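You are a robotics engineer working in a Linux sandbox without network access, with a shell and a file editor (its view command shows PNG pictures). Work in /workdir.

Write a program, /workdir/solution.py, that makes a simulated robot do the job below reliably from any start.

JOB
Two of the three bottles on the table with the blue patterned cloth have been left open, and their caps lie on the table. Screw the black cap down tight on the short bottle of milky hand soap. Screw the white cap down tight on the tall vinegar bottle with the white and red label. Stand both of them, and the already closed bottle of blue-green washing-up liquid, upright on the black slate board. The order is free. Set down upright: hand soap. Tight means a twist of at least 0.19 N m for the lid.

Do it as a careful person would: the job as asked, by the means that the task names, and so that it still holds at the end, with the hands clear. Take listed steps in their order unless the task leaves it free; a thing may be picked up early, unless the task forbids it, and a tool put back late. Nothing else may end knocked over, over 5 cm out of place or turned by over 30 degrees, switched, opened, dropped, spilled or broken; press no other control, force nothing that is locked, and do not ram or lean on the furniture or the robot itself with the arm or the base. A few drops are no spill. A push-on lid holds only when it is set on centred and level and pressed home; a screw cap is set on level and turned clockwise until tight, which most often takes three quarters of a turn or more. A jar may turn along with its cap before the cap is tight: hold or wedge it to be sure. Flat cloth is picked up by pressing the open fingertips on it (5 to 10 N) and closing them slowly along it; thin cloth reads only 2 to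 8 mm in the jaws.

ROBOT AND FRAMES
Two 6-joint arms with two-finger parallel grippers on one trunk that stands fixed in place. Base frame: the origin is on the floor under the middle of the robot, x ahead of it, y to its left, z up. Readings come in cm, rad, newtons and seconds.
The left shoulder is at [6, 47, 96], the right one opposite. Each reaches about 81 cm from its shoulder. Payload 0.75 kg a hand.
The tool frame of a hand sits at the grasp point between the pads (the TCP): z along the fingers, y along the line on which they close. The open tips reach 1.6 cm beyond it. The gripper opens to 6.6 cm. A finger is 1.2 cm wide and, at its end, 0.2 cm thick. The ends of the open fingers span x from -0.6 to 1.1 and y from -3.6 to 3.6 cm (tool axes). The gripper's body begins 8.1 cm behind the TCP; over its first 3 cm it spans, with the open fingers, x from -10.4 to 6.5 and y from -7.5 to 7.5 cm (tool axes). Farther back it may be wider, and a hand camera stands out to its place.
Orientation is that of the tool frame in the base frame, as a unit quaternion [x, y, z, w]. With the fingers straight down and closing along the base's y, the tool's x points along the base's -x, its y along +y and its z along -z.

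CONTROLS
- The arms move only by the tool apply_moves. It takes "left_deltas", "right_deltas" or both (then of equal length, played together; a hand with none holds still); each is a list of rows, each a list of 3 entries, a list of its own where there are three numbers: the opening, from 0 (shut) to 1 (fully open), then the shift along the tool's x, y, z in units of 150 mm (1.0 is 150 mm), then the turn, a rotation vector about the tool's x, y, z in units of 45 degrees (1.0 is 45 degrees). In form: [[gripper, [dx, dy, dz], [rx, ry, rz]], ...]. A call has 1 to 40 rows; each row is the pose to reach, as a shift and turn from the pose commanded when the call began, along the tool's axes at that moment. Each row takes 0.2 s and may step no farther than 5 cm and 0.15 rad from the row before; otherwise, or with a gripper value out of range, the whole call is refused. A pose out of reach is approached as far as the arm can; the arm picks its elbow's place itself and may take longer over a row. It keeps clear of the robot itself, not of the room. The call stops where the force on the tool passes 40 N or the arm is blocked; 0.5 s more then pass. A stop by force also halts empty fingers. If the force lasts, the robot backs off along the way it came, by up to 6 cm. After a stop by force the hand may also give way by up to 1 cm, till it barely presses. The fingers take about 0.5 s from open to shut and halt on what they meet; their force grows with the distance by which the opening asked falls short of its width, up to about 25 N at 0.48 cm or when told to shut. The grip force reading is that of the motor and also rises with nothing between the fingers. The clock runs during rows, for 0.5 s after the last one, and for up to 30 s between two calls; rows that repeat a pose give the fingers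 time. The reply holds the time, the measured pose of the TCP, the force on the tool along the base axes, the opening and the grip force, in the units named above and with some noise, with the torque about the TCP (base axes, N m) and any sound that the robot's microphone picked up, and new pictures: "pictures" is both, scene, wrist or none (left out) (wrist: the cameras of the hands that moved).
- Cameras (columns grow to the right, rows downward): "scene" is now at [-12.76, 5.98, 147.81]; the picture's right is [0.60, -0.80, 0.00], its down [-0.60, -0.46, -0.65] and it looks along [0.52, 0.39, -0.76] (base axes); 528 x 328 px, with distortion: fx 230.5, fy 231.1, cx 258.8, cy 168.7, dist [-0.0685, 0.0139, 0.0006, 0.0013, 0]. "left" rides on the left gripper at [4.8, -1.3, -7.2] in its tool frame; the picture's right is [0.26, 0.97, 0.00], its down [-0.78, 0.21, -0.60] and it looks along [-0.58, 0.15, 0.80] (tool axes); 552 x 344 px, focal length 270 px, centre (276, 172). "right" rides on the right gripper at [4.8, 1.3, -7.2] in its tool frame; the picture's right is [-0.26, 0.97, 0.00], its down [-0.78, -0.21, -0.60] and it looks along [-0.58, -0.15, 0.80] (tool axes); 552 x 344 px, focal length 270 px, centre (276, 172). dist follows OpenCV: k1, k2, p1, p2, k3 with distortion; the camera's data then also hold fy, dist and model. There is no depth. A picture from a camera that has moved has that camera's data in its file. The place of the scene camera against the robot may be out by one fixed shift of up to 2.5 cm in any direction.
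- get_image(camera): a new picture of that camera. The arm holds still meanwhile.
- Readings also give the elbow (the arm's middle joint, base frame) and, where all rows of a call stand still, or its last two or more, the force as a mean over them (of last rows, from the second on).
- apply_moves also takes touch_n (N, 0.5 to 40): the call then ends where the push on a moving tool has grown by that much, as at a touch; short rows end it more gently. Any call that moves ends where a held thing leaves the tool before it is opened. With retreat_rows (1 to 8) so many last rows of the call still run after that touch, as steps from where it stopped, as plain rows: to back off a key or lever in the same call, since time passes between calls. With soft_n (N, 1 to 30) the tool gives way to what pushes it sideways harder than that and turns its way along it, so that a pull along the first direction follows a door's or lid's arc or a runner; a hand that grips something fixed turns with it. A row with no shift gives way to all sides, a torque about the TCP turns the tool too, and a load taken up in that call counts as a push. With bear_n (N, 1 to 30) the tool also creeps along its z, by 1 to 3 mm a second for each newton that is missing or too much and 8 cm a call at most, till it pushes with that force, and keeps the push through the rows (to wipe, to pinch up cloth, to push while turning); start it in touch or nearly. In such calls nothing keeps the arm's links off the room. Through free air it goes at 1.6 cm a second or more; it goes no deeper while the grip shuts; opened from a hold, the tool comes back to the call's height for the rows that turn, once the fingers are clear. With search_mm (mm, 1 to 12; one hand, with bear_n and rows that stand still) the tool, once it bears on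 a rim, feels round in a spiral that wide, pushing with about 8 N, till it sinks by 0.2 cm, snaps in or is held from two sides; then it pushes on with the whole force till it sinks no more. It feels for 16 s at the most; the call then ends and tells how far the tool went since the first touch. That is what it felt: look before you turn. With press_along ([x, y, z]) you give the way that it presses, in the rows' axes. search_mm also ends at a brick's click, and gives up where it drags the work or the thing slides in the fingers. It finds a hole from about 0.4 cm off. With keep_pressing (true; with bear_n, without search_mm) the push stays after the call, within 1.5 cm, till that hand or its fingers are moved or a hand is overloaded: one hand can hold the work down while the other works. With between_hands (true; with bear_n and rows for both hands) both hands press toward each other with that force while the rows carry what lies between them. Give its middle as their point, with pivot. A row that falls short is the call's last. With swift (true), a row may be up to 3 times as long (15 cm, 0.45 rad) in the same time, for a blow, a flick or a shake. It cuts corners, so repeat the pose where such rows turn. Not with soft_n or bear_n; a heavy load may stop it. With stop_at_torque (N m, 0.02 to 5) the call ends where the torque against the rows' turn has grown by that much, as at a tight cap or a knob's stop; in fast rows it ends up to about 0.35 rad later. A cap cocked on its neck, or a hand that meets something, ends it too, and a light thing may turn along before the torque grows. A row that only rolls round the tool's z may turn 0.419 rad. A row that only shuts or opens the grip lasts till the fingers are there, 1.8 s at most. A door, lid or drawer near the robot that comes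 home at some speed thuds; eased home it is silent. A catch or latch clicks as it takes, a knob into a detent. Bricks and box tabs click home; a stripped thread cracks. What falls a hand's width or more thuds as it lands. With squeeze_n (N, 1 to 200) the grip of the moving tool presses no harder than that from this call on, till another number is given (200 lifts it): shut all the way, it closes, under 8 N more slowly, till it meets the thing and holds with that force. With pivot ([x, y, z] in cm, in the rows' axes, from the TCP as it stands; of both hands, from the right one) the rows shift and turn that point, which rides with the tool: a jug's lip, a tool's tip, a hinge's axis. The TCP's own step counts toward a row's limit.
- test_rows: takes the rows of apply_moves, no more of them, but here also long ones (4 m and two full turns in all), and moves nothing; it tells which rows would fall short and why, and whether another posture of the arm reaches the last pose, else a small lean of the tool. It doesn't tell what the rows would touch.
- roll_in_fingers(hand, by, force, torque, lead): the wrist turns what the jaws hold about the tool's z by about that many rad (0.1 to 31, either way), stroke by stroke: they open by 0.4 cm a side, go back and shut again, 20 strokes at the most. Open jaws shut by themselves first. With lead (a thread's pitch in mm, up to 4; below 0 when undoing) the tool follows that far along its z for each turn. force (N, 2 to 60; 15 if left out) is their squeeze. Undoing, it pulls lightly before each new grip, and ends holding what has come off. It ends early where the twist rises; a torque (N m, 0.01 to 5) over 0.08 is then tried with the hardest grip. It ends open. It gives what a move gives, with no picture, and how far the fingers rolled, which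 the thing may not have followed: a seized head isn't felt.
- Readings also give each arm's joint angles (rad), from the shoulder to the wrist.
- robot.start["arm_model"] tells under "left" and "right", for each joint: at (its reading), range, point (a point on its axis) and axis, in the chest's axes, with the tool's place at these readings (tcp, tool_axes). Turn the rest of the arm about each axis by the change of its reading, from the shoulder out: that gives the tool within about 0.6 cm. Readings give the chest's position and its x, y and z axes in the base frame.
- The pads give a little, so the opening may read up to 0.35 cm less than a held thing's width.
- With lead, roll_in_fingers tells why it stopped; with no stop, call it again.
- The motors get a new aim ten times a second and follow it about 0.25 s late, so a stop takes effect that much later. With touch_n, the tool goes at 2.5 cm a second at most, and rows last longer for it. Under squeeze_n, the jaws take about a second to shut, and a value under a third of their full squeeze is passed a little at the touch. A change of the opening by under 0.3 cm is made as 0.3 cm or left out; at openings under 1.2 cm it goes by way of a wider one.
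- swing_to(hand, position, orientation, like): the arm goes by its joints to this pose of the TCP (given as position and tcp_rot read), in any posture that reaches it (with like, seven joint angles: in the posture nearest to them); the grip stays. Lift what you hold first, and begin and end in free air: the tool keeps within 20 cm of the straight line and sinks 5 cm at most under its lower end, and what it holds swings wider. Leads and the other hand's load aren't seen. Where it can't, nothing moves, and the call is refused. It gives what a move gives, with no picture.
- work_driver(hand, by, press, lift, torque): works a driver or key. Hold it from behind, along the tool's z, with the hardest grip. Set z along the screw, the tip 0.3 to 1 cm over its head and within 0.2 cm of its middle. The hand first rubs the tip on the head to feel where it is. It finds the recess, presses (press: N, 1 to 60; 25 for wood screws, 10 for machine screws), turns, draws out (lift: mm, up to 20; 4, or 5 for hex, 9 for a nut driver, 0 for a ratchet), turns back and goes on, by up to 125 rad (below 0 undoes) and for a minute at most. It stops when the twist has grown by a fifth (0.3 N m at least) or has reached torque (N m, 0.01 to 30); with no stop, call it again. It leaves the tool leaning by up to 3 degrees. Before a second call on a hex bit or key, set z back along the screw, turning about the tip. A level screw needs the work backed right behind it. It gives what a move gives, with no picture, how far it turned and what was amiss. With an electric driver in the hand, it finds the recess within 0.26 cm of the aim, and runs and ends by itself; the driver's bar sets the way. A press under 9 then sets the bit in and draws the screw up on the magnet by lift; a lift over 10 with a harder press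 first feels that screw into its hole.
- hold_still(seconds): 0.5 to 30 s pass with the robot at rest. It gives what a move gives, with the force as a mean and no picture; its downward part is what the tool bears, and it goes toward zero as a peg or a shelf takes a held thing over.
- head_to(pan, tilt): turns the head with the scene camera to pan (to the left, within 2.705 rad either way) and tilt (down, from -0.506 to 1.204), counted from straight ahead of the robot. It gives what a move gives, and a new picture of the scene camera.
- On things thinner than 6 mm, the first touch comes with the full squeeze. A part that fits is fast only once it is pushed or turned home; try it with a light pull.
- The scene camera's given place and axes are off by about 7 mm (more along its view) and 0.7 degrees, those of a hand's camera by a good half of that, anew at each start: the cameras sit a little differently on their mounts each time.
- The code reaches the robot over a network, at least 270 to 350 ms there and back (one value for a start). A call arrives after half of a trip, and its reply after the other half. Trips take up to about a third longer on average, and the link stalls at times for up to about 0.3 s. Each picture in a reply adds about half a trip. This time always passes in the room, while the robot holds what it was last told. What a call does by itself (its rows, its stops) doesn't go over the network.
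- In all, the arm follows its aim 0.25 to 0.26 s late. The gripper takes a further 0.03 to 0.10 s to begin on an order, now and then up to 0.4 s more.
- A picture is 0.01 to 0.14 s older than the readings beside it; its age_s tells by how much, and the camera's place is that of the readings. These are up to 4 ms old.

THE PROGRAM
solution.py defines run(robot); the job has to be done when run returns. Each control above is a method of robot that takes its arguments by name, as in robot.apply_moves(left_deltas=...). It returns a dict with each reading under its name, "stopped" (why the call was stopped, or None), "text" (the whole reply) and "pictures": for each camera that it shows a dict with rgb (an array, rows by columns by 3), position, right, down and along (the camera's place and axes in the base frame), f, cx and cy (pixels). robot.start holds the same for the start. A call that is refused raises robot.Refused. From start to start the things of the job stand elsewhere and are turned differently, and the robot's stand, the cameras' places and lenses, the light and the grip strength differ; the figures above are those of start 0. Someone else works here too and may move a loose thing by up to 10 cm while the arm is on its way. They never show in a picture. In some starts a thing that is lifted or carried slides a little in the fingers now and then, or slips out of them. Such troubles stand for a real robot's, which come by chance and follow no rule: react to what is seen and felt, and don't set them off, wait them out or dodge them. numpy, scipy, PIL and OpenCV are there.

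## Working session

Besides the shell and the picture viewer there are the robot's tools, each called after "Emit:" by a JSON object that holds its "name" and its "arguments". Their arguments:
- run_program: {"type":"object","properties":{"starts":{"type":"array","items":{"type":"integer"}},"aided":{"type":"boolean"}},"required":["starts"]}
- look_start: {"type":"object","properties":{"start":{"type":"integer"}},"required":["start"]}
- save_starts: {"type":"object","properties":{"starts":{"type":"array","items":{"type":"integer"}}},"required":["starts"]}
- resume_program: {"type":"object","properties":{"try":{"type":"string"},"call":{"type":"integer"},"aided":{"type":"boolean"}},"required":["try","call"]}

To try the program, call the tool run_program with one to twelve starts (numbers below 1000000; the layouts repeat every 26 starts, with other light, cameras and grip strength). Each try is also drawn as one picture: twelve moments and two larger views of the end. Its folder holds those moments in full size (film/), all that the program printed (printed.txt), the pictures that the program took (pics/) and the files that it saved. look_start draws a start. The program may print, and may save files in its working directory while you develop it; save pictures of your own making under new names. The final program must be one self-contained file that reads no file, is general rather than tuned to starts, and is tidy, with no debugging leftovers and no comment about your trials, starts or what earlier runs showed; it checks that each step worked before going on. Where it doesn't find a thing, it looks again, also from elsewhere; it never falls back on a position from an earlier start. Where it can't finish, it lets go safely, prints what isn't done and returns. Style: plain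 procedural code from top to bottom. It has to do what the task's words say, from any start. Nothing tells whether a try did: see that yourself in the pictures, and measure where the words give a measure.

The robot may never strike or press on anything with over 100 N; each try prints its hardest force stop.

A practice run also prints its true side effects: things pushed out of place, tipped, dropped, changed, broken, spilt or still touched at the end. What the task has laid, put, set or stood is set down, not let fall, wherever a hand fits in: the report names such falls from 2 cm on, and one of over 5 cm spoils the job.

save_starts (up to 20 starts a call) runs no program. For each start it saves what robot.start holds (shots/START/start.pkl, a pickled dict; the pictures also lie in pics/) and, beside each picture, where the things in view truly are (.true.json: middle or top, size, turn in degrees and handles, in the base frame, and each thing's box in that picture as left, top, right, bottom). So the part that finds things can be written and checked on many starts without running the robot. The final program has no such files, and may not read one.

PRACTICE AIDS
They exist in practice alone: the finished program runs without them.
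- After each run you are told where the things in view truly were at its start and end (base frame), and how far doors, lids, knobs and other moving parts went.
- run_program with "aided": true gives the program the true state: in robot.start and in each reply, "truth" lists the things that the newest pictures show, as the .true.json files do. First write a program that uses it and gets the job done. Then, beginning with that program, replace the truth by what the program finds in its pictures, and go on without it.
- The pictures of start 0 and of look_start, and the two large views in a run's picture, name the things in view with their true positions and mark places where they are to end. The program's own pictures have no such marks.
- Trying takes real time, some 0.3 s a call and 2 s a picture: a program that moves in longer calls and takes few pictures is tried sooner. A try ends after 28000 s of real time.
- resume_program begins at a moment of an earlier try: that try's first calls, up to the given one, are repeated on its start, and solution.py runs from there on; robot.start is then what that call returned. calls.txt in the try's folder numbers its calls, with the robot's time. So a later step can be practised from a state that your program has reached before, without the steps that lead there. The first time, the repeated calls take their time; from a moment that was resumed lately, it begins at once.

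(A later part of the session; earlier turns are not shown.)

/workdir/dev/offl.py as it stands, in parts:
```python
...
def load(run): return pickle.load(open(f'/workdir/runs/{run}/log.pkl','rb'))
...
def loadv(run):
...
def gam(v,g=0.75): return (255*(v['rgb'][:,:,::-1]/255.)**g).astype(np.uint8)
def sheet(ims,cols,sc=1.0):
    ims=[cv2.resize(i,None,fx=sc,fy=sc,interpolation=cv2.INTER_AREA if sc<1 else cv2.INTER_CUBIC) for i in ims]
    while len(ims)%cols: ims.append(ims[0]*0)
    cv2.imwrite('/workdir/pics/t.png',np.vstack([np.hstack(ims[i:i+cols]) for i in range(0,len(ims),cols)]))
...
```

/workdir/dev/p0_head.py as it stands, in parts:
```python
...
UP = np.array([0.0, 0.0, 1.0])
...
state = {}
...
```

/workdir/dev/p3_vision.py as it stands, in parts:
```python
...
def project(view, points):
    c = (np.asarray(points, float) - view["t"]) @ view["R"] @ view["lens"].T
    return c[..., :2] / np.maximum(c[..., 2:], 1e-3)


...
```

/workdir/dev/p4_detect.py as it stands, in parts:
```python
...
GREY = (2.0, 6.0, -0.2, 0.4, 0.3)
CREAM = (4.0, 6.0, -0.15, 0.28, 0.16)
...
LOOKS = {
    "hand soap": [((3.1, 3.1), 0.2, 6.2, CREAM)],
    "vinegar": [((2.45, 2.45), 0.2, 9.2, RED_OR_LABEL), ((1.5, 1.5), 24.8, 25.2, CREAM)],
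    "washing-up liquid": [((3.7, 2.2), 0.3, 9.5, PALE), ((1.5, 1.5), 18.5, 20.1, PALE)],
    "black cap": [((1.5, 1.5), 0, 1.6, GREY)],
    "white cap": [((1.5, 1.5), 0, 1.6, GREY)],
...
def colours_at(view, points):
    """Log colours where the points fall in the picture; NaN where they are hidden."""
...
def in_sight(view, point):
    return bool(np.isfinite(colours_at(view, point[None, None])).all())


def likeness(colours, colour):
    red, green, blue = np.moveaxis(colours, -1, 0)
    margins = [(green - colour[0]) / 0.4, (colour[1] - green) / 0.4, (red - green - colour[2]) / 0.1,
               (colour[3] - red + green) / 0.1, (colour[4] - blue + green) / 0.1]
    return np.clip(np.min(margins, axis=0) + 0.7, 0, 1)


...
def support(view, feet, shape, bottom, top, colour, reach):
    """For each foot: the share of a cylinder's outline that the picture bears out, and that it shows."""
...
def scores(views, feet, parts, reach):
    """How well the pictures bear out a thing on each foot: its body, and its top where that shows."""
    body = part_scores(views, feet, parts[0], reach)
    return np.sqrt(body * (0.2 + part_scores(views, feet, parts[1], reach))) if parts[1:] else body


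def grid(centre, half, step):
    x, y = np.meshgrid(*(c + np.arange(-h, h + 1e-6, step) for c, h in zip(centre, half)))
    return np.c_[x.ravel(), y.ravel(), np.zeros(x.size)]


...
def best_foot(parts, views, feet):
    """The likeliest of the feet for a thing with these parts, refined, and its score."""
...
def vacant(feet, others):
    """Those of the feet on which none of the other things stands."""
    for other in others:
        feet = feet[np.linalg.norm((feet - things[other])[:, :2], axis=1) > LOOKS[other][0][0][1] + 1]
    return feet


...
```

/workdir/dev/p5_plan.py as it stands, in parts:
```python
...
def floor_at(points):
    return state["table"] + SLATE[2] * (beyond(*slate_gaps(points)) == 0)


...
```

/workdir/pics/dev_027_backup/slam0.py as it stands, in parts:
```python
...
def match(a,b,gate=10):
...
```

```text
[155 484s] found hand soap [70.69 12.15 76.85] 0.07 0.52  true [41.6, 17.0, 82.8] tilt 0 yaw 0.0
Trouble: the hand soap is not to be seen.
[155 484s] trouble washi [69.8, 11.8, 86.6] t0; slate [64.7, 9.2, 75.8] t0; hand  [41.6, 17.0, 82.8] t0; vineg [22.9, -8.2, 88.3] t0; lid [32.0, 27.0, 75.7] t0 
[192 601s] slate [65.   9.5] 0.00 0.69 
[192 601s]    before [0.68] 
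[192 601s] elsewhere hand soap [70.49 12.11 76.85] 0.14 [41.38 25.47 75.05] 0.01  true [41.6, 17.0, 82.8] tilt 0 yaw 0.0
[192 601s] found hand soap [70.49 12.11 76.85] 0.14 0.56  true [41.6, 17.0, 82.8] tilt 0 yaw 0.0
Trouble: the hand soap is not to be seen.
[192 601s] trouble washi [69.8, 11.8, 86.6] t0; slate [64.7, 9.2, 75.8] t0; hand  [41.6, 17.0, 82.8] t0; vineg [22.9, -8.2, 88.3] t0; lid [32.0, 27.0, 75.7] t0 
[231 727s] slate [65.   9.5] -1.50 0.71 
[231 727s]    before [0.71] 
[231 727s] elsewhere hand soap [23.72 -6.13 75.05] 0.07 [41.62 24.01 75.05] 0.01  true [41.6, 17.0, 82.8] tilt 0 yaw 0.0
[231 727s] found hand soap [23.72 -6.13 75.05] 0.07 -28.06  true [41.6, 17.0, 82.8] tilt 0 yaw 0.0
Trouble: the hand soap is not to be seen.
[231 727s] trouble washi [69.8, 11.8, 86.6] t0; slate [64.7, 9.2, 75.8] t0; hand  [41.6, 17.0, 82.8] t0; vineg [22.9, -8.2, 88.3] t0; lid [32.0, 27.0, 75.7] t0 
[271 859s] slate [65.5  9.5] 0.00 0.73 
[271 859s]    before [0.73] 
[271 859s] elsewhere hand soap [70.84 12.16 76.85] 0.11 [42.13 24.42 75.05] 0.00  true [41.6, 17.0, 82.8] tilt 0 yaw 0.0
[271 859s] found hand soap [70.84 12.16 76.85] 0.11 0.50  true [41.6, 17.0, 82.8] tilt 0 yaw 0.0
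Trouble: the hand soap is not to be seen.
[271 859s] trouble washi [69.8, 11.8, 86.6] t0; slate [64.7, 9.2, 75.8] t0; hand  [41.6, 17.0, 82.8] t0; vineg [22.9, -8.2, 88.3] t0; lid [32.0, 27.0, 75.7] t0 
Not done: the hand soap is not capped tight; the vinegar is not capped tight; the hand soap does not stand on the slate; the vinegar does not stand on the slate.
real 6524 [(185, 5684), (92, 760)]

start 63: the program ran to its end; ended at 844 s after 302 calls; force stops 0; side effects: none; picture: runs/035_start63/film.png
truly, at the start (base frame, cm): washing-up liquid bottle middle [36.6, 1.7, 84.8], turned -33.0 degrees; slate board middle [59.0, 0.0, 75.8], turned 0.0 degrees; hand soap bottle middle [37.0, 14.0, 82.8], turned 0.0 degrees; vinegar cleaner bottle middle [28.0, -6.6, 88.3], turned 179.0 degrees; lid middle [36.6, 1.7, 94.2], turned -33.0 degrees; lid middle [27.0, 17.0, 75.7], turned 0.0 degrees; lid middle [27.0, -17.0, 75.7], turned 0.0 degrees
truly, at the end (base frame, cm): washing-up liquid bottle middle [63.6, 1.3, 86.6], turned -24.0 degrees; slate board middle [59.0, 0.0, 75.8], turned 0.0 degrees; hand soap bottle middle [55.2, 1.9, 84.6], turned 0.0 degrees; vinegar cleaner bottle middle [47.3, -1.0, 90.1], turned 175.0 degrees
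02.5] t1 y-106.0  true [23.6, -6.7, 88.3] tilt 1 yaw -180.0
[228 642s] held cap [-0.06 -0.03  0.14  0.19] 
[228 642s] top vinegar [ 0.03 -0.08  0.1   0.  ] 0.56  true [23.4, -6.8, 88.3] tilt 0 yaw -180.0
[232 648s]   descended [0.01 0.   0.08] 
[233 652s] set vinegar [-0.12  0.    0.64] lid [23.3, -6.9, 101.7] t7 y-106.0  true [23.3, -6.9, 88.3] tilt 0 yaw 180.0
[236 656s] top vinegar [-0.02 -0.06  0.31 -0.  ] 0.52  true [23.3, -6.9, 88.3] tilt 0 yaw 180.0
[236 656s] cap on neck vinegar lid [23.2, -7.0, 101.6] t0 y-106.0  true [23.3, -6.9, 88.3] tilt 0 yaw 180.0
[240 662s]   descended [0.06 0.04 0.21] 
[241 664s] regripped vinegar 2.83  true [23.3, -6.9, 88.3] tilt 0 yaw 180.0
   [242] stopped: stopped in row 34 (right hand): the torque grew by the amount asked; the commanded pose is now the measured one
[245 675s] tighten [0.32 0.33 0.52] 2.83 
[245 675s] turned vinegar 4.82 0.43 [-0.23  0.17 27.37] lid [23.3, -6.9, 101.3] t0 y-21.0  true [23.2, -6.9, 88.3] tilt 0 yaw 175.0
The white cap is tight: the twist reads 0.43 N m after 0.77 turns.
== checkpoint 249 step
[251 691s] move vinegar right 0.30 [23.04 -6.63  1.4 ] [47.04 -0.63  1.4 ] 14.62  true [23.1, -6.9, 88.3] tilt 0 yaw 175.0
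[253 701s] confirm vinegar [-0.09 -0.14 -0.  ] 0.86 2 [-0.09 -0.14 -0.  ] 0.86  true [23.1, -6.9, 88.3] tilt 0 yaw 175.0
[255 704s] confirm vinegar [-0.19 -0.12 -0.  ] 1.01 2 [-0.18 -0.14  0.  ] 1.02  true [23.1, -6.9, 88.3] tilt 0 yaw 175.0
[257 708s] gripped vinegar 2.10 [ 0.1   0.12 22.86]  true [23.3, -6.9, 88.3] tilt 1 yaw 175.0
[260 714s] carry vinegar 2.10 [-0.04  0.12  0.06]  true [33.7, -6.8, 91.2] tilt 2 yaw 175.0
[261 717s] carry vinegar 2.10 [ 0.08 -0.01 -0.1 ]  true [44.3, -2.6, 92.2] tilt 1 yaw 175.0
[262 719s] carry vinegar 2.10 [-0.03  0.05 -0.12]  true [47.3, -1.1, 92.2] tilt 1 yaw 175.0
[264 721s]   descended [ 0.03 -0.01  0.04] 
[265 724s] down vinegar [0.05 0.02 0.04] 2.10  true [47.4, -1.2, 90.1] tilt 1 yaw 175.0
[268 730s] confirm vinegar [-0.28 -0.05  0.  ] 0.83 2 [-0.28 -0.05  0.  ] 0.83  true [47.3, -1.0, 90.1] tilt 0 yaw 175.0
== checkpoint 268 step
[302 844s] slate [58.5  1. ] 0.00 0.56 
[302 844s]    before [0.56] 
[302 844s] found hand soap [54.68  2.49 76.78] 0.50 1.81  true [55.2, 1.9, 84.6] tilt 0 yaw 0.0
[302 844s] found vinegar [46.9  -0.38 76.78] 0.57 1.90  true [47.3, -1.0, 90.1] tilt 0 yaw 175.0
[302 844s] found washing-up liquid [63.19  1.73 76.78] 0.29 1.97  true [63.6, 1.3, 86.6] tilt 0 yaw -24.0
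Done.
real 2512 [(232, 2156), (70, 231)]
```

```bash
cd /workdir; head -48 runs/035_start62/printed.txt | cut -c1-200; cat dev/sv.py; python3 - <<'E'
import pickle
V,S,A=pickle.load(open('/workdir/runs/035_start62/views.pkl','rb'))
print([(i,v['call'],v['camera'][0],v['by'].split('/')[-1]) for i,v in enumerate(V[:45])])
E
```

```text
KIND 10
[33 99s] shared [1523 1438  709 1394  825 2043 1266 1685 1084 1652 1201 1318 1090] 
[33 99s] calibrated True 10.00 75.05 
[33 99s] slate [65.5  9.5] -1.50 0.75 
[33 99s] found hand soap [42.48 23.77 75.05] 0.57 -10.36  true [42.0, 24.0, 82.8] tilt 0 yaw 0.0
[33 99s] found vinegar [36.61  2.4  75.05] 0.65 -14.70  true [36.2, 2.7, 88.3] tilt 0 yaw 67.0
[33 99s] found washing-up liquid [32.43 11.03 75.05] 0.47 -20.40  true [32.0, 11.3, 84.8] tilt 0 yaw -26.0
[33 99s] found black cap [32.2  26.59 75.05] 0.65 -18.74 
[33 99s] found white cap [32.3  -7.21 75.05] 0.63 -17.75 
[33 99s] caps [('black cap', array([32.2 , 26.59, 75.05]), np.float32(3.9924629)), ('white cap', array([32.3 , -7.21, 75.05]), np.float32(5.4935207))] 
INJECT shift black cap
== checkpoint 33 located
[33 99s] move washing-up liquid left 0.30 [32.43 11.03 -0.7 ] [69.93 11.03 -0.17] 86.31  true [32.0, 11.3, 84.8] tilt 0 yaw -26.0
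[35 133s] confirm washing-up liquid [-0.18 -0.05 -0.  ] 0.45 2 [-0.17 -0.05 -0.  ] 0.45  true [32.0, 11.3, 84.8] tilt 0 yaw -26.0
[37 136s] confirm washing-up liquid [-0.1   0.06 -0.  ] 0.48 2 [-0.1   0.08 -0.  ] 0.48  true [32.0, 11.3, 84.8] tilt 0 yaw -26.0
[39 141s] gripped washing-up liquid 2.56 [ 0.02  0.   18.39]  true [32.0, 11.3, 84.8] tilt 0 yaw -26.0
[42 147s] carry washing-up liquid 2.56 [-0.24 -0.06  0.02]  true [42.3, 12.8, 88.7] tilt 0 yaw -14.0
[43 149s] carry washing-up liquid 2.56 [ 0.03 -0.06 -0.12]  true [53.0, 11.4, 88.6] tilt 1 yaw 5.0
[44 152s] carry washing-up liquid 2.56 [-0.04 -0.03  0.03]  true [63.6, 11.4, 88.8] tilt 1 yaw 5.0
[45 154s] carry washing-up liquid 2.56 [ 0.13  0.   -0.19]  true [69.7, 11.4, 88.5] tilt 1 yaw 5.0
[47 156s]   descended [0.03 0.04 0.12] 
[48 159s] down washing-up liquid [0.05 0.02 0.13] 2.56  true [69.7, 11.6, 86.7] tilt 2 yaw 4.0
[51 164s] confirm washing-up liquid [0.26 0.19 0.  ] 0.56 2 [0.25 0.24 0.  ] 0.57  true [69.8, 11.8, 86.6] tilt 0 yaw 4.0
== checkpoint 51 step
[52 172s] work cost hand soap inf None  true [42.0, 24.0, 82.8] tilt 0 yaw 0.0
[52 172s] work cost vinegar inf 9.95  true [36.2, 2.7, 88.3] tilt 0 yaw 67.0
[52 172s] move vinegar left 0.30 [36.61  2.4  -0.52] [23.11 -8.1  -0.52] 9.95  true [36.2, 2.7, 88.3] tilt 0 yaw 67.0
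[54 187s] confirm vinegar [-0.17  0.02 -0.  ] 0.85 2 [-0.17  0.03 -0.  ] 0.88  true [36.2, 2.7, 88.3] tilt 0 yaw 67.0
[56 190s] confirm vinegar [-0.14  0.19 -0.  ] 0.70 2 [-0.14  0.21 -0.  ] 0.71  true [36.2, 2.7, 88.3] tilt 0 yaw 67.0
[58 194s] gripped vinegar 2.09 [ 0.11 -0.2  22.96]  true [36.2, 2.6, 88.3] tilt 0 yaw 67.0
[61 200s] carry vinegar 2.06 [0.19 0.02 0.65]  true [26.0, -1.9, 90.7] tilt 2 yaw 69.0
[62 202s] carry vinegar 2.06 [ 0.02  0.12 -0.17]  true [22.7, -7.6, 89.9] tilt 1 yaw 69.0
[64 204s]   descended [-0.01 -0.21  0.19] 
[65 207s] down vinegar [ 0.12 -0.21  0.5 ] 2.06  true [22.8, -8.1, 88.3] tilt 1 yaw 69.0
[68 212s] confirm vinegar [-0.07 -0.02 -0.  ] 0.64 2 [-0.07 -0.02 -0.  ] 0.64  true [22.9, -8.2, 88.3] tilt 0 yaw 68.0
== checkpoint 68 step
[69 220s] work cost hand soap inf 4.79  true [42.0, 24.0, 82.8] tilt 0 yaw 0.0
[69 220s] move hand soap left 0.30 [42.48 23.77 -1.92] [37.98 11.77 -1.92] 4.79  true [42.0, 24.0, 82.8] tilt 0 yaw 0.0
[71 231s] confirm hand soap [ 0.02  0.08 -0.  ] 0.80 1 [ 0.03  0.08 -0.  ] 0.80  true [42.0, 24.0, 82.8] tilt 0 yaw 0.0
[73 234s] confirm hand soap [ 0.09  0.16 -0.  ] 0.54 1 [ 0.09  0.16 -0.  ] 0.55  true [42.0, 24.0, 82.8] tilt 0 yaw 0.0
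[75 238s] gripped hand soap 2.11 [-0.03  0.04 14.56]  true [42.0, 24.0, 82.8] tilt 0 yaw 0.0
   [78] stopped: stopped in row 8 (left hand): the held thing left the tool; the commanded pose is now the measured one
Trouble: the hand soap has slipped out of the left hand.
[78 244s] trouble washi [69.8, 11.8, 86.6] t0; slate [64.7, 9.2, 75.8] t0; hand  [41.6, 17.0, 82.8] t0; vineg [22.9, -8.2, 88.3] t0; lid [32.0, 27.0, 75.7] t0; lid [32.0, -7.0, 75.7] t0; lid [69.8, 11
[118 370s] slate [65.5  9.5] 0.00 0.70 
[118 370s]    before [0.69] 
[118 370s] elsewhere hand soap [70.32 12.08 76.85] 0.14 [43.27 23.85 75.05] 0.00  true [41.6, 17.0, 82.8] tilt 0 yaw 0.0
[118 370s] found hand soap [70.32 12.08 76.85] 0.14 0.60  true [41.6, 17.0, 82.8] tilt 0 yaw 0.0
from offl import *
# sv.py run cols scale [first last | list]
V=loadv(sys.argv[1]); print(len(V),[(i,v['call'],v['camera'][0],v['by']) for i,v in enumerate(V)] if not sys.argv[4:] else '')
idx=eval('np.r_['+sys.argv[4]+']') if sys.argv[4:] else range(len(V)); ims=[]
for i in idx:
    v=V[i]; im=gam(v); cv2.putText(im,'%d c%d %s %s'%(i,v['call'],v['camera'][0],v['by']),(5,18),0,0.65,(0,255,255),2); ims.append(im)
sheet(ims,int(sys.argv[2]),float(sys.argv[3]))
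[(0, 5, 'l', 'survey'), (1, 7, 'l', 'survey'), (2, 9, 'l', 'survey'), (3, 11, 'l', 'survey'), (4, 14, 'l', 'survey'), (5, 16, 'l', 'survey'), (6, 18, 'l', 'survey'), (7, 21, 'r', 'survey'), (8, 23, 'r', 'survey'), (9, 25, 'r', 'survey'), (10, 27, 'r', 'survey'), (11, 30, 'r', 'survey'), (12, 32, 'r', 'survey'), (13, 35, 'l', 'confirm'), (14, 37, 'l', 'confirm'), (15, 51, 'l', 'confirm'), (16, 54, 'l', 'confirm'), (17, 56, 'l', 'confirm'), (18, 68, 'l', 'confirm'), (19, 71, 'l', 'confirm'), (20, 73, 'l', 'confirm'), (21, 88, 'l', 'survey'), (22, 90, 'l', 'survey'), (23, 92, 'l', 'survey'), (24, 94, 'l', 'survey'), (25, 97, 'l', 'survey'), (26, 99, 'l', 'survey'), (27, 101, 'l', 'survey'), (28, 104, 'r', 'survey'), (29, 106, 'r', 'survey'), (30, 108, 'r', 'survey'), (31, 110, 'r', 'survey'), (32, 113, 'r', 'survey'), (33, 115, 'r', 'survey'), (34, 117, 'r', 'survey'), (35, 126, 'l', 'survey'), (36, 128, 'l', 'survey'), (37, 130, 'l', 'survey'), (38, 132, 'l', 'survey'), (39, 134, 'l', 'survey'), (40, 136, 'l', 'survey'), (41, 138, 'l', 'survey'), (42, 141, 'r', 'survey'), (43, 143, 'r', 'survey'), (44, 145, 'r', 'survey')]
```

```bash
cd /workdir/dev; python3 sv.py 035_start62 3 0.8 "0,8,19,21,23,25,28,30,33" ; cat > t_62.py <<'E'
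from offl import *
V=loadv('035_start62'); W=V[21:35]; state['slate']=W[0]['slate']; state['capped']=set(W[0]['capped'])
print(state['capped'],state['middle'])
for c in ([42,16.8],):
    f,s=best_foot(LOOKS['hand soap'],W,grid(c,(1.2,1.2),0.3)); print(f,s)
    feet=grid((50,state['middle']),(31,36),0.42); feet=feet+floor_at(feet)[:,None]*UP; parts=LOOKS['hand soap']
    tops=np.array([likeness(colours_at(v,feet[None]+parts[0][2]*UP),parts[0][3])[0] for v in W]); t=np.nansum(tops,0)/(np.isfinite(tops).sum(0)+1)
    i=np.linalg.norm(feet-f,axis=1).argmin(); print('rank',(t>t[i]).sum(),t[i],tops[:,i])
    for v in W:
        col=colours_at(v,(f+6.2*UP)[None,None])[0,0]; print(v['camera'],col[1],col[0]-col[1],col[2]-col[1],support(v,f[None],np.eye(2)*3.1,0.2,6.2,CREAM,0.3))
E
python3 t_62.py
```

```text
91 
{'washing-up liquid'} 10.0
[43.1  15.33 75.05] 0.0021847577115734792
rank 20400 0.0 [nan  0. nan  0.  0. nan nan nan nan  0.  0. nan nan  0.]
left nan nan nan (array([0.]), array([0.41]))
left 2.9870543 0.19206023 0.5900326 (array([0.]), array([0.34]))
left nan nan nan (array([0.]), array([0.34]))
left 3.8760424 -0.14136648 0.3572216 (array([0.01]), array([1.]))
left 3.7427227 0.023426294 0.30091834 (array([0.02]), array([1.]))
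left nan nan nan (array([0.]), array([0.]))
left nan nan nan (array([0.]), array([0.]))
right nan nan nan (array([0.]), array([0.34]))
right nan nan nan (array([0.]), array([0.]))
right 3.6112926 -0.09402895 0.098510265 (array([0.]), array([0.75]))
right 3.3926592 -0.30565572 0.5957031 (array([0.]), array([1.]))
right nan nan nan (array([0.]), array([0.25]))
right nan nan nan (array([0.]), array([0.]))
right 3.0220497 -0.7638371 0.954458 (array([0.]), array([0.75]))
```

View /workdir/pics/t.png

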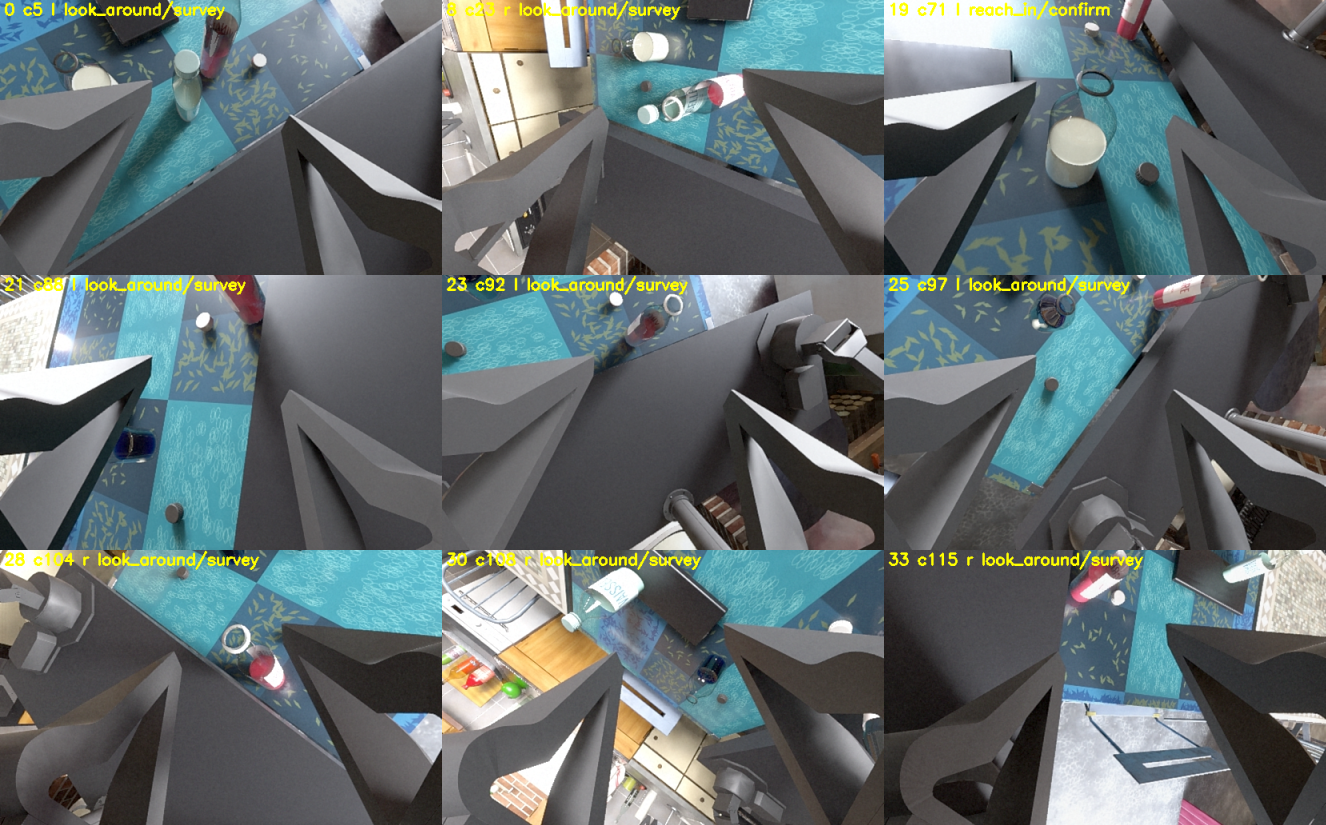

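```bash
cd /workdir/dev; cat > t_62b.py <<'E'
from offl import *
V=loadv('035_start62'); ims=[]
for i,v in enumerate(V):
    f=np.array([42.48,23.77,75.05]) if i<21 else np.array([42.05,16.75,75.05])
    if i in(13,14,15,16,17,18): continue
    if not all(in_sight(v,f+h*UP) for h in(1,7,14)): continue
    c=project(v,f+7*UP); s=np.linalg.norm(v['t']-f)/40/3.2
    im=cv2.warpAffine(gam(v),np.array([[s,0,c[0]-120*s],[0,s,c[1]-120*s]]),(240,240),flags=cv2.INTER_CUBIC|cv2.WARP_INVERSE_MAP)
    cv2.putText(im,'%d c%d'%(i,v['call']),(5,18),0,0.6,(0,255,255),2); ims.append(im)
sheet(ims[:4]+ims[-20::2]+ims[6:10],6,1.0); print(len(ims))
E
python3 t_62b.py; ls ../runs/035_start62/film
```

```text
34
00_0s.png
01_28s.png
02_69s.png
03_99s.png
04_155s.png
05_207s.png
06_276s.png
07_350s.png
08_439s.png
09_547s.png
10_717s.png
11_875s.png
```

View /workdir/pics/t.png

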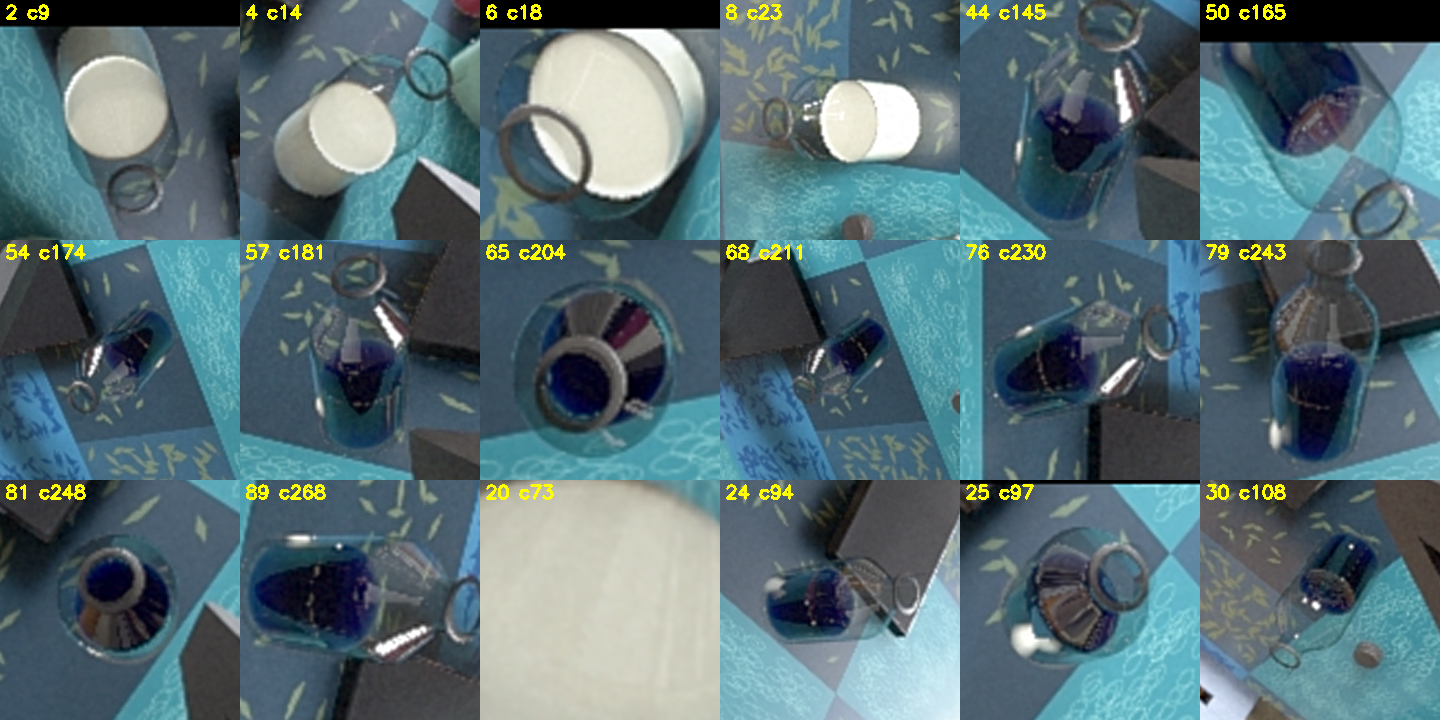

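View /workdir/runs/035_start62/film.png

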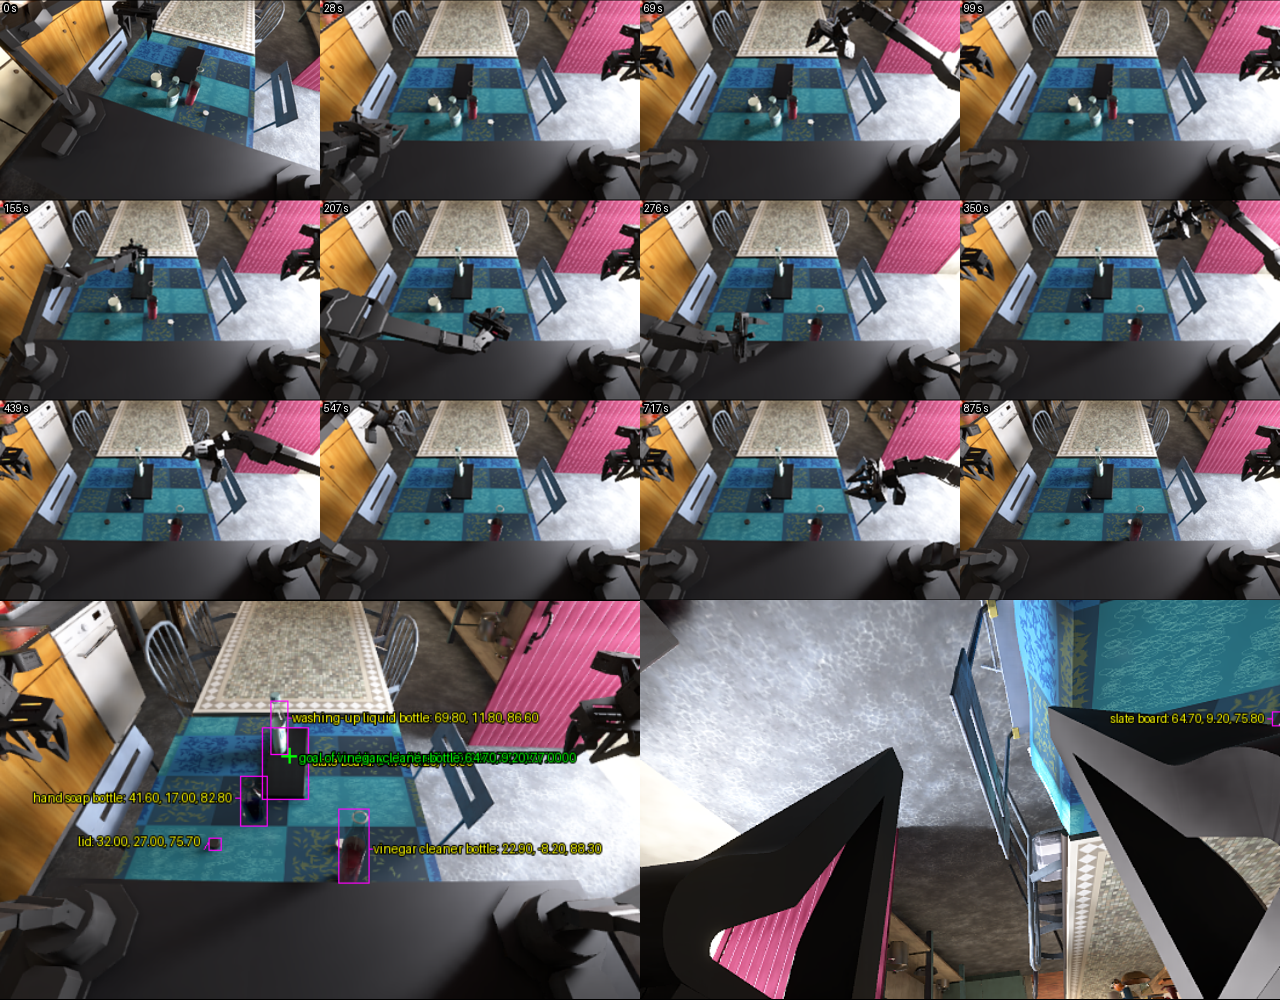

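```bash
cd /workdir; python3 - <<'E'
import glob,re,os,numpy as np
S={};Z={}
for r in sorted(glob.glob('runs/0*_start*')):
    if os.path.basename(r)[:3] not in('028','032','034','035') or r[-6:] in('tart61','tart62') and '035' in r: continue
    capped=set()
    for l in open(r+'/printed.txt'):
        m=re.match(r'\[\d+ \d+s\] found ([a-z\- ]+) \[[^\]]*\] (\S+)',l)
        if m: S.setdefault(m.group(1),[]).append(float(m.group(2)))
        m=re.match(r'\[\d+ \d+s\] turned (hand soap|vinegar)',l)
        if m: capped.add(m.group(1))
        m=re.match(r'\[\d+ \d+s\] carry ([a-z\- ]+) \S+ \[([^\]]*)\]',l)
        if m: Z.setdefault((m.group(1),m.group(1) in capped),[]).append(float(m.group(2).split()[2]))
for k,v in S.items(): print(k,np.sort(v)[:6],np.median(v))
for k,v in Z.items(): print(k,np.sort(v)[:5],np.median(v),np.sort(v)[-4:])
E
sed -n 1,60p runs/035_start61/printed.txt | grep -n "move\|stopped\|heard\|MOVED\|Trouble\|INJECT\|cap " | cut -c1-170 | head -20
cd dev; cat > t_top.py <<'E'
from offl import *
def note(*a): pass
def top_search(W,name,part,truth,label):
    t=time.time(); feet=grid((50,state['middle']),(31,36),0.42); feet=feet+floor_at(feet)[:,None]*UP
    s=scores(W,feet,[part],0.3); near=np.linalg.norm((feet-truth)[:,:2],axis=1)<1.5
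    f,sc=best_foot([part],W,grid(feet[s.argmax()],(0.9,0.9),0.3))
    print(label,name,'true %.2f false %.2f'%(s[near].max(),s[~near].max()),feet[~near][s[~near].argmax()],f-truth,'%.2f %.0fs'%(sc,time.time()-t),flush=True)
RING=((1.5,1.5),13.65,14.05,GREY); CAP=((1.5,1.5),14.6,16.2,GREY)
if sys.argv[1]=='0':
    V=loadv('035_start62'); state['slate']=V[21]['slate']
    for a in range(21,91,14): top_search(V[a:a+14],'hand soap',RING,np.array([42.05,16.7,75.05]),'62/%d'%a)
for run in sorted(os.path.basename(p) for p in glob.glob('/workdir/runs/034_*'))[int(sys.argv[1])::2][:4]:
    V=loadv(run); n=[i for i,v in enumerate(V) if v['things']][0]; state['slate']=V[n]['slate']
    top_search(V[:n],'ring',RING,V[n]['things']['hand soap'],run)
    W=[v for v in V[-15:] if 'survey' in v['by']]; top_search(W,'cap',CAP,W[-1]['things']['hand soap'],run)
E
(python3 t_top.py 0 > /tmp/a0 2>&1 & python3 t_top.py 1 > /tmp/a1 2>&1; wait); cat /tmp/a0 /tmp/a1
```

```text
hand soap [0.34 0.38 0.39 0.39 0.4  0.4 ] 0.54
vinegar [0.4  0.45 0.45 0.45 0.46 0.46] 0.545
washing-up liquid [0.24 0.25 0.25 0.26 0.27 0.27] 0.38
black cap [0.53 0.53 0.57 0.58 0.61 0.63] 0.71
white cap [0.32 0.48 0.52 0.53 0.54 0.55] 0.64
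('washing-up liquid', False) [-1.   -0.61 -0.52 -0.52 -0.47] -0.11 [0.73 0.77 0.79 1.07]
('hand soap', False) [-0.27 -0.26 -0.21 -0.21 -0.19] 0.02 [0.48 0.49 0.61 0.65]
('hand soap', True) [-0.34 -0.32 -0.29 -0.28 -0.27] -0.02 [0.62 0.62 0.77 0.84]
('vinegar', False) [-0.14 -0.12 -0.02 -0.01  0.02] 0.32 [0.72 0.78 0.8  0.8 ]
('vinegar', True) [-1.32 -0.95 -0.64 -0.63 -0.37] -0.025 [0.85 0.9  0.96 1.19]
8:[35 105s] found black cap [26.57 22.19 75.01] 0.80 -17.43 
9:[35 105s] found white cap [ 26.71 -11.75  75.01] 0.63 -17.29 
11:INJECT shift vinegar
13:[35 105s] move washing-up liquid left 0.30 [35.86  6.47 -0.35] [65.86  6.47 -0.17] 29.08  true [36.2, 6.2, 84.8] tilt 0 yaw 157.0
25:[53 181s] move hand soap left 0.30 [36.49 19.34 -2.09] [37.99 14.84 -2.09] 15.26  true [37.0, 19.0, 82.8] tilt 0 yaw 0.0
35:[68 216s] cap hand soap left  true [38.4, 14.4, 82.8] tilt 0 yaw 0.0
36:[70 221s] confirm black cap [-0.12 -0.07  0.  ] 1.00 1 [-0.12 -0.07  0.  ] 1.00 
38:[76 230s] gripped black cap 2.83 [-0.16 -0.13  1.79] 
39:   [80] MOVED vinegar cleaner bottle [33.0, -1.8, 88.4] [33.7, -0.4, 88.4]
40:   [80] stopped: stopped in row 4 (right hand): the force on the tool passed its limit at 40 N (the readings are from after the stop); the commanded pose is now the me
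41:   [82] stopped: stopped in row 12 (right hand): the force on the tool passed its limit at 40 N (the readings are from after the stop); the commanded pose is now the m
42:   [84] stopped: stopped in row 11 (right hand): the force on the tool passed its limit at 40 N (the readings are from after the stop); the commanded pose is now the m
43:Trouble: the right arm is held up on its way.
45:   [88] MOVED hand soap bottle [38.4, 14.4, 82.8] [35.6, 17.5, 82.8]
46:   [88] MOVED vinegar cleaner bottle [34.7, 0.4, 88.3] [39.3, 11.6, 77.4]
55:[123 402s] found white cap [ 26.74 -11.78  75.01] 0.79 -17.26 
59:[131 437s] move hand soap left 0.30 [34.87 17.88 -2.09] [36.37 13.38 -2.09] 6.10  true [35.6, 17.5, 82.8] tilt 0 yaw 96.0
62/21 hand soap true 0.16 false 0.15 [70.66 43.72 75.05] [0.   0.04 0.  ] 0.16 5s
62/35 hand soap true 0.45 false 0.12 [52.6  38.26 75.05] [ 0.01 -0.    0.  ] 0.55 4s
62/49 hand soap true 0.26 false 0.09 [44.2  34.06 75.05] [0.06 0.01 0.  ] 0.30 4s
62/63 hand soap true 0.25 false 0.11 [61.42 42.88 75.05] [0.08 0.02 0.  ] 0.32 4s
62/77 hand soap true 0.34 false 0.09 [73.18 41.62 75.05] [0.   0.03 0.  ] 0.40 4s
034_start12998 ring true 0.36 false 0.09 [60.58 31.74 74.98] [-0.05  0.04 -0.  ] 0.40 4s
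034_start12998 cap true 0.30 false 0.30 [47.14  4.02 76.78] [-0.17 -0.57  0.  ] 0.31 4s
034_start277740 ring true 0.21 false 0.14 [55.96 45.48 75.02] [-0.09 -0.08 -0.  ] 0.28 3s
034_start277740 cap true 0.49 false 0.32 [52.18 12.3  76.82] [-0.49 -0.38  0.  ] 0.52 3s
034_start455863 ring true 0.14 false 0.12 [63.52 25.06 75.18] [-0.02 -0.04 -0.  ] 0.24 4s
034_start455863 cap true 0.36 false 0.24 [ 73.6  -23.66  75.18] [-0.35 -0.54  0.  ] 0.40 3s
034_start5309 ring true 0.10 false 0.15 [62.68 27.06 75.11] [21.05 12.86 -0.  ] 0.16 3s
034_start5309 cap true 0.47 false 0.30 [78.64 25.38 75.11] [-0.77 -0.16  0.  ] 0.47 4s
034_start190275 ring true 0.14 false 0.10 [ 72.76 -20.24  75.08] [-0.12 -0.03  0.  ] 0.19 4s
034_start190275 cap true 0.36 false 0.30 [48.4  -0.5  76.88] [ 0.12 -0.37  0.  ] 0.40 4s
034_start366582 ring true 0.11 false 0.12 [53.02 43.48 75.08] [16.02 14.61  0.  ] 0.17 4s
034_start366582 cap true 0.36 false 0.33 [ 52.18 -14.06  75.08] [-0.39 -0.07  0.  ] 0.40 4s
034_start524469 ring true 0.33 false 0.10 [37.9  -9.58 75.14] [ 0.05 -0.04  0.  ] 0.36 4s
034_start524469 cap true 0.40 false 0.35 [75.7  14.36 75.14] [-0.59  0.05  0.  ] 0.42 4s
034_start608351 ring true 0.14 false 0.15 [42.94 39.52 75.03] [ 6.02 15.04  0.  ] 0.17 4s
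034_start608351 cap true 0.33 false 0.28 [ 64.78 -18.44  75.03] [ 0.13 -0.59  0.  ] 0.35 5s
```

```bash
cd /workdir/dev; cat > t_top2.py <<'E'
from offl import *
def note(*a): pass
RING=((1.5,1.5),13.65,14.05,GREY)
V=loadv('035_start62'); state['slate']=V[21]['slate']; truth=np.array([42.05,16.7,75.05])
VAR=[[((2.9,2.9),0.2,6.2,(1.5,3.9,-2,2,3)),RING],[((3.1,3.1),0.2,6.2,(1.5,4.2,-2,2,3)),RING],[((2.6,2.6),0.2,6.2,(1.5,3.6,-2,2,3)),RING],[RING,((2.9,2.9),0.2,6.2,(1.5,3.9,-2,2,3))]]
for parts in VAR[int(sys.argv[1])::2]:
    print(parts)
    for a in range(21,91,14):
        W=V[a:a+14]; feet=grid((50,state['middle']),(31,36),0.42); feet=vacant(feet,[]) ; feet=feet+floor_at(feet)[:,None]*UP
        s=scores(W,feet,parts,0.3); near=np.linalg.norm((feet-truth)[:,:2],axis=1)<1.5
        f,sc=best_foot(parts,W,feet*[1,1,0])
        print('  true %.2f false %.2f'%(s[near].max(),s[~near].max()),feet[~near][s[~near].argmax()],f-truth,'%.2f'%sc,flush=True)
E
(python3 t_top2.py 0 > /tmp/a0 2>&1 & python3 t_top2.py 1 > /tmp/a1 2>&1; wait); cat /tmp/a0 /tmp/a1; grep -n "follow(.*=" p*.py
```

```text
[((2.9, 2.9), 0.2, 6.2, (1.5, 3.9, -2, 2, 3)), ((1.5, 1.5), 13.65, 14.05, (2.0, 6.0, -0.2, 0.4, 0.3))]
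  true 0.18 false 0.17 [43.78 17.26 75.05] [0.72 0.02 0.  ] 0.19
  true 0.19 false 0.16 [43.36 17.68 75.05] [0.75 0.02 0.  ] 0.20
  true 0.15 false 0.14 [41.68 14.32 75.05] [0.42 0.77 0.  ] 0.16
  true 0.19 false 0.17 [43.36 18.1  75.05] [0.8  0.23 0.  ] 0.20
  true 0.19 false 0.15 [43.36 17.68 75.05] [0.42 0.85 0.  ] 0.19
[((2.6, 2.6), 0.2, 6.2, (1.5, 3.6, -2, 2, 3)), ((1.5, 1.5), 13.65, 14.05, (2.0, 6.0, -0.2, 0.4, 0.3))]
  true 0.16 false 0.16 [43.78 17.26 75.05] [0.92 0.43 0.  ] 0.17
  true 0.20 false 0.14 [43.36 17.68 75.05] [0.04 0.01 0.  ] 0.22
  true 0.12 false 0.11 [41.68 15.16 75.05] [0.24 0.28 0.  ] 0.13
  true 0.16 false 0.14 [42.94 18.1  75.05] [0.3  0.32 0.  ] 0.17
  true 0.20 false 0.11 [40.   16.84 75.05] [0.01 0.18 0.  ] 0.20
[((3.1, 3.1), 0.2, 6.2, (1.5, 4.2, -2, 2, 3)), ((1.5, 1.5), 13.65, 14.05, (2.0, 6.0, -0.2, 0.4, 0.3))]
  true 0.22 false 0.20 [43.78 16.84 75.05] [0.93 0.16 0.  ] 0.22
  true 0.23 false 0.20 [43.78 16.84 75.05] [ 0.23 -0.09  0.  ] 0.25
  true 0.21 false 0.17 [41.26 14.32 75.05] [0.9  0.25 0.  ] 0.21
  true 0.23 false 0.21 [43.78 17.26 75.05] [0.86 0.32 0.  ] 0.24
  true 0.21 false 0.20 [41.68 18.52 75.05] [ 0.75 -0.08  0.  ] 0.22
[((1.5, 1.5), 13.65, 14.05, (2.0, 6.0, -0.2, 0.4, 0.3)), ((2.9, 2.9), 0.2, 6.2, (1.5, 3.9, -2, 2, 3))]
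  true 0.19 false 0.17 [70.66 43.72 75.05] [27.47 25.48  0.  ] 0.17
  true 0.33 false 0.16 [52.6  38.26 75.05] [-16.42 -21.99   0.  ] 0.15
  true 0.24 false 0.15 [43.36 14.74 75.05] [ 2.99 23.06  0.  ] 0.14
  true 0.24 false 0.15 [61.42 42.88 75.05] [19.41 26.34  0.  ] 0.16
  true 0.29 false 0.13 [73.18 41.62 75.05] [33.41 -0.71  1.8 ] 0.14
p2_motion.py:66:def follow(hand, path, step=3.5, **options):
probe4.py:15:                follow(h,survey_pose(h,k)); send(h,*[a[None] for a in arms[h]['command']],pictures='wrist')
probe5.py:11:                follow('left',inverse('left',[33,18,108],tool_axes(yaw,DOWN))); call('hold_still',seconds=0.5)
probe5.py:15:            follow('left',inverse('left',[48,18,120],tool_axes(-0.3,0.2,roll))); call('hold_still',seconds=0.5)
probe6.py:10:            q0=inverse(h,p,R); follow(h,q0); q0=inverse(h,*arms[h]['command'])
```

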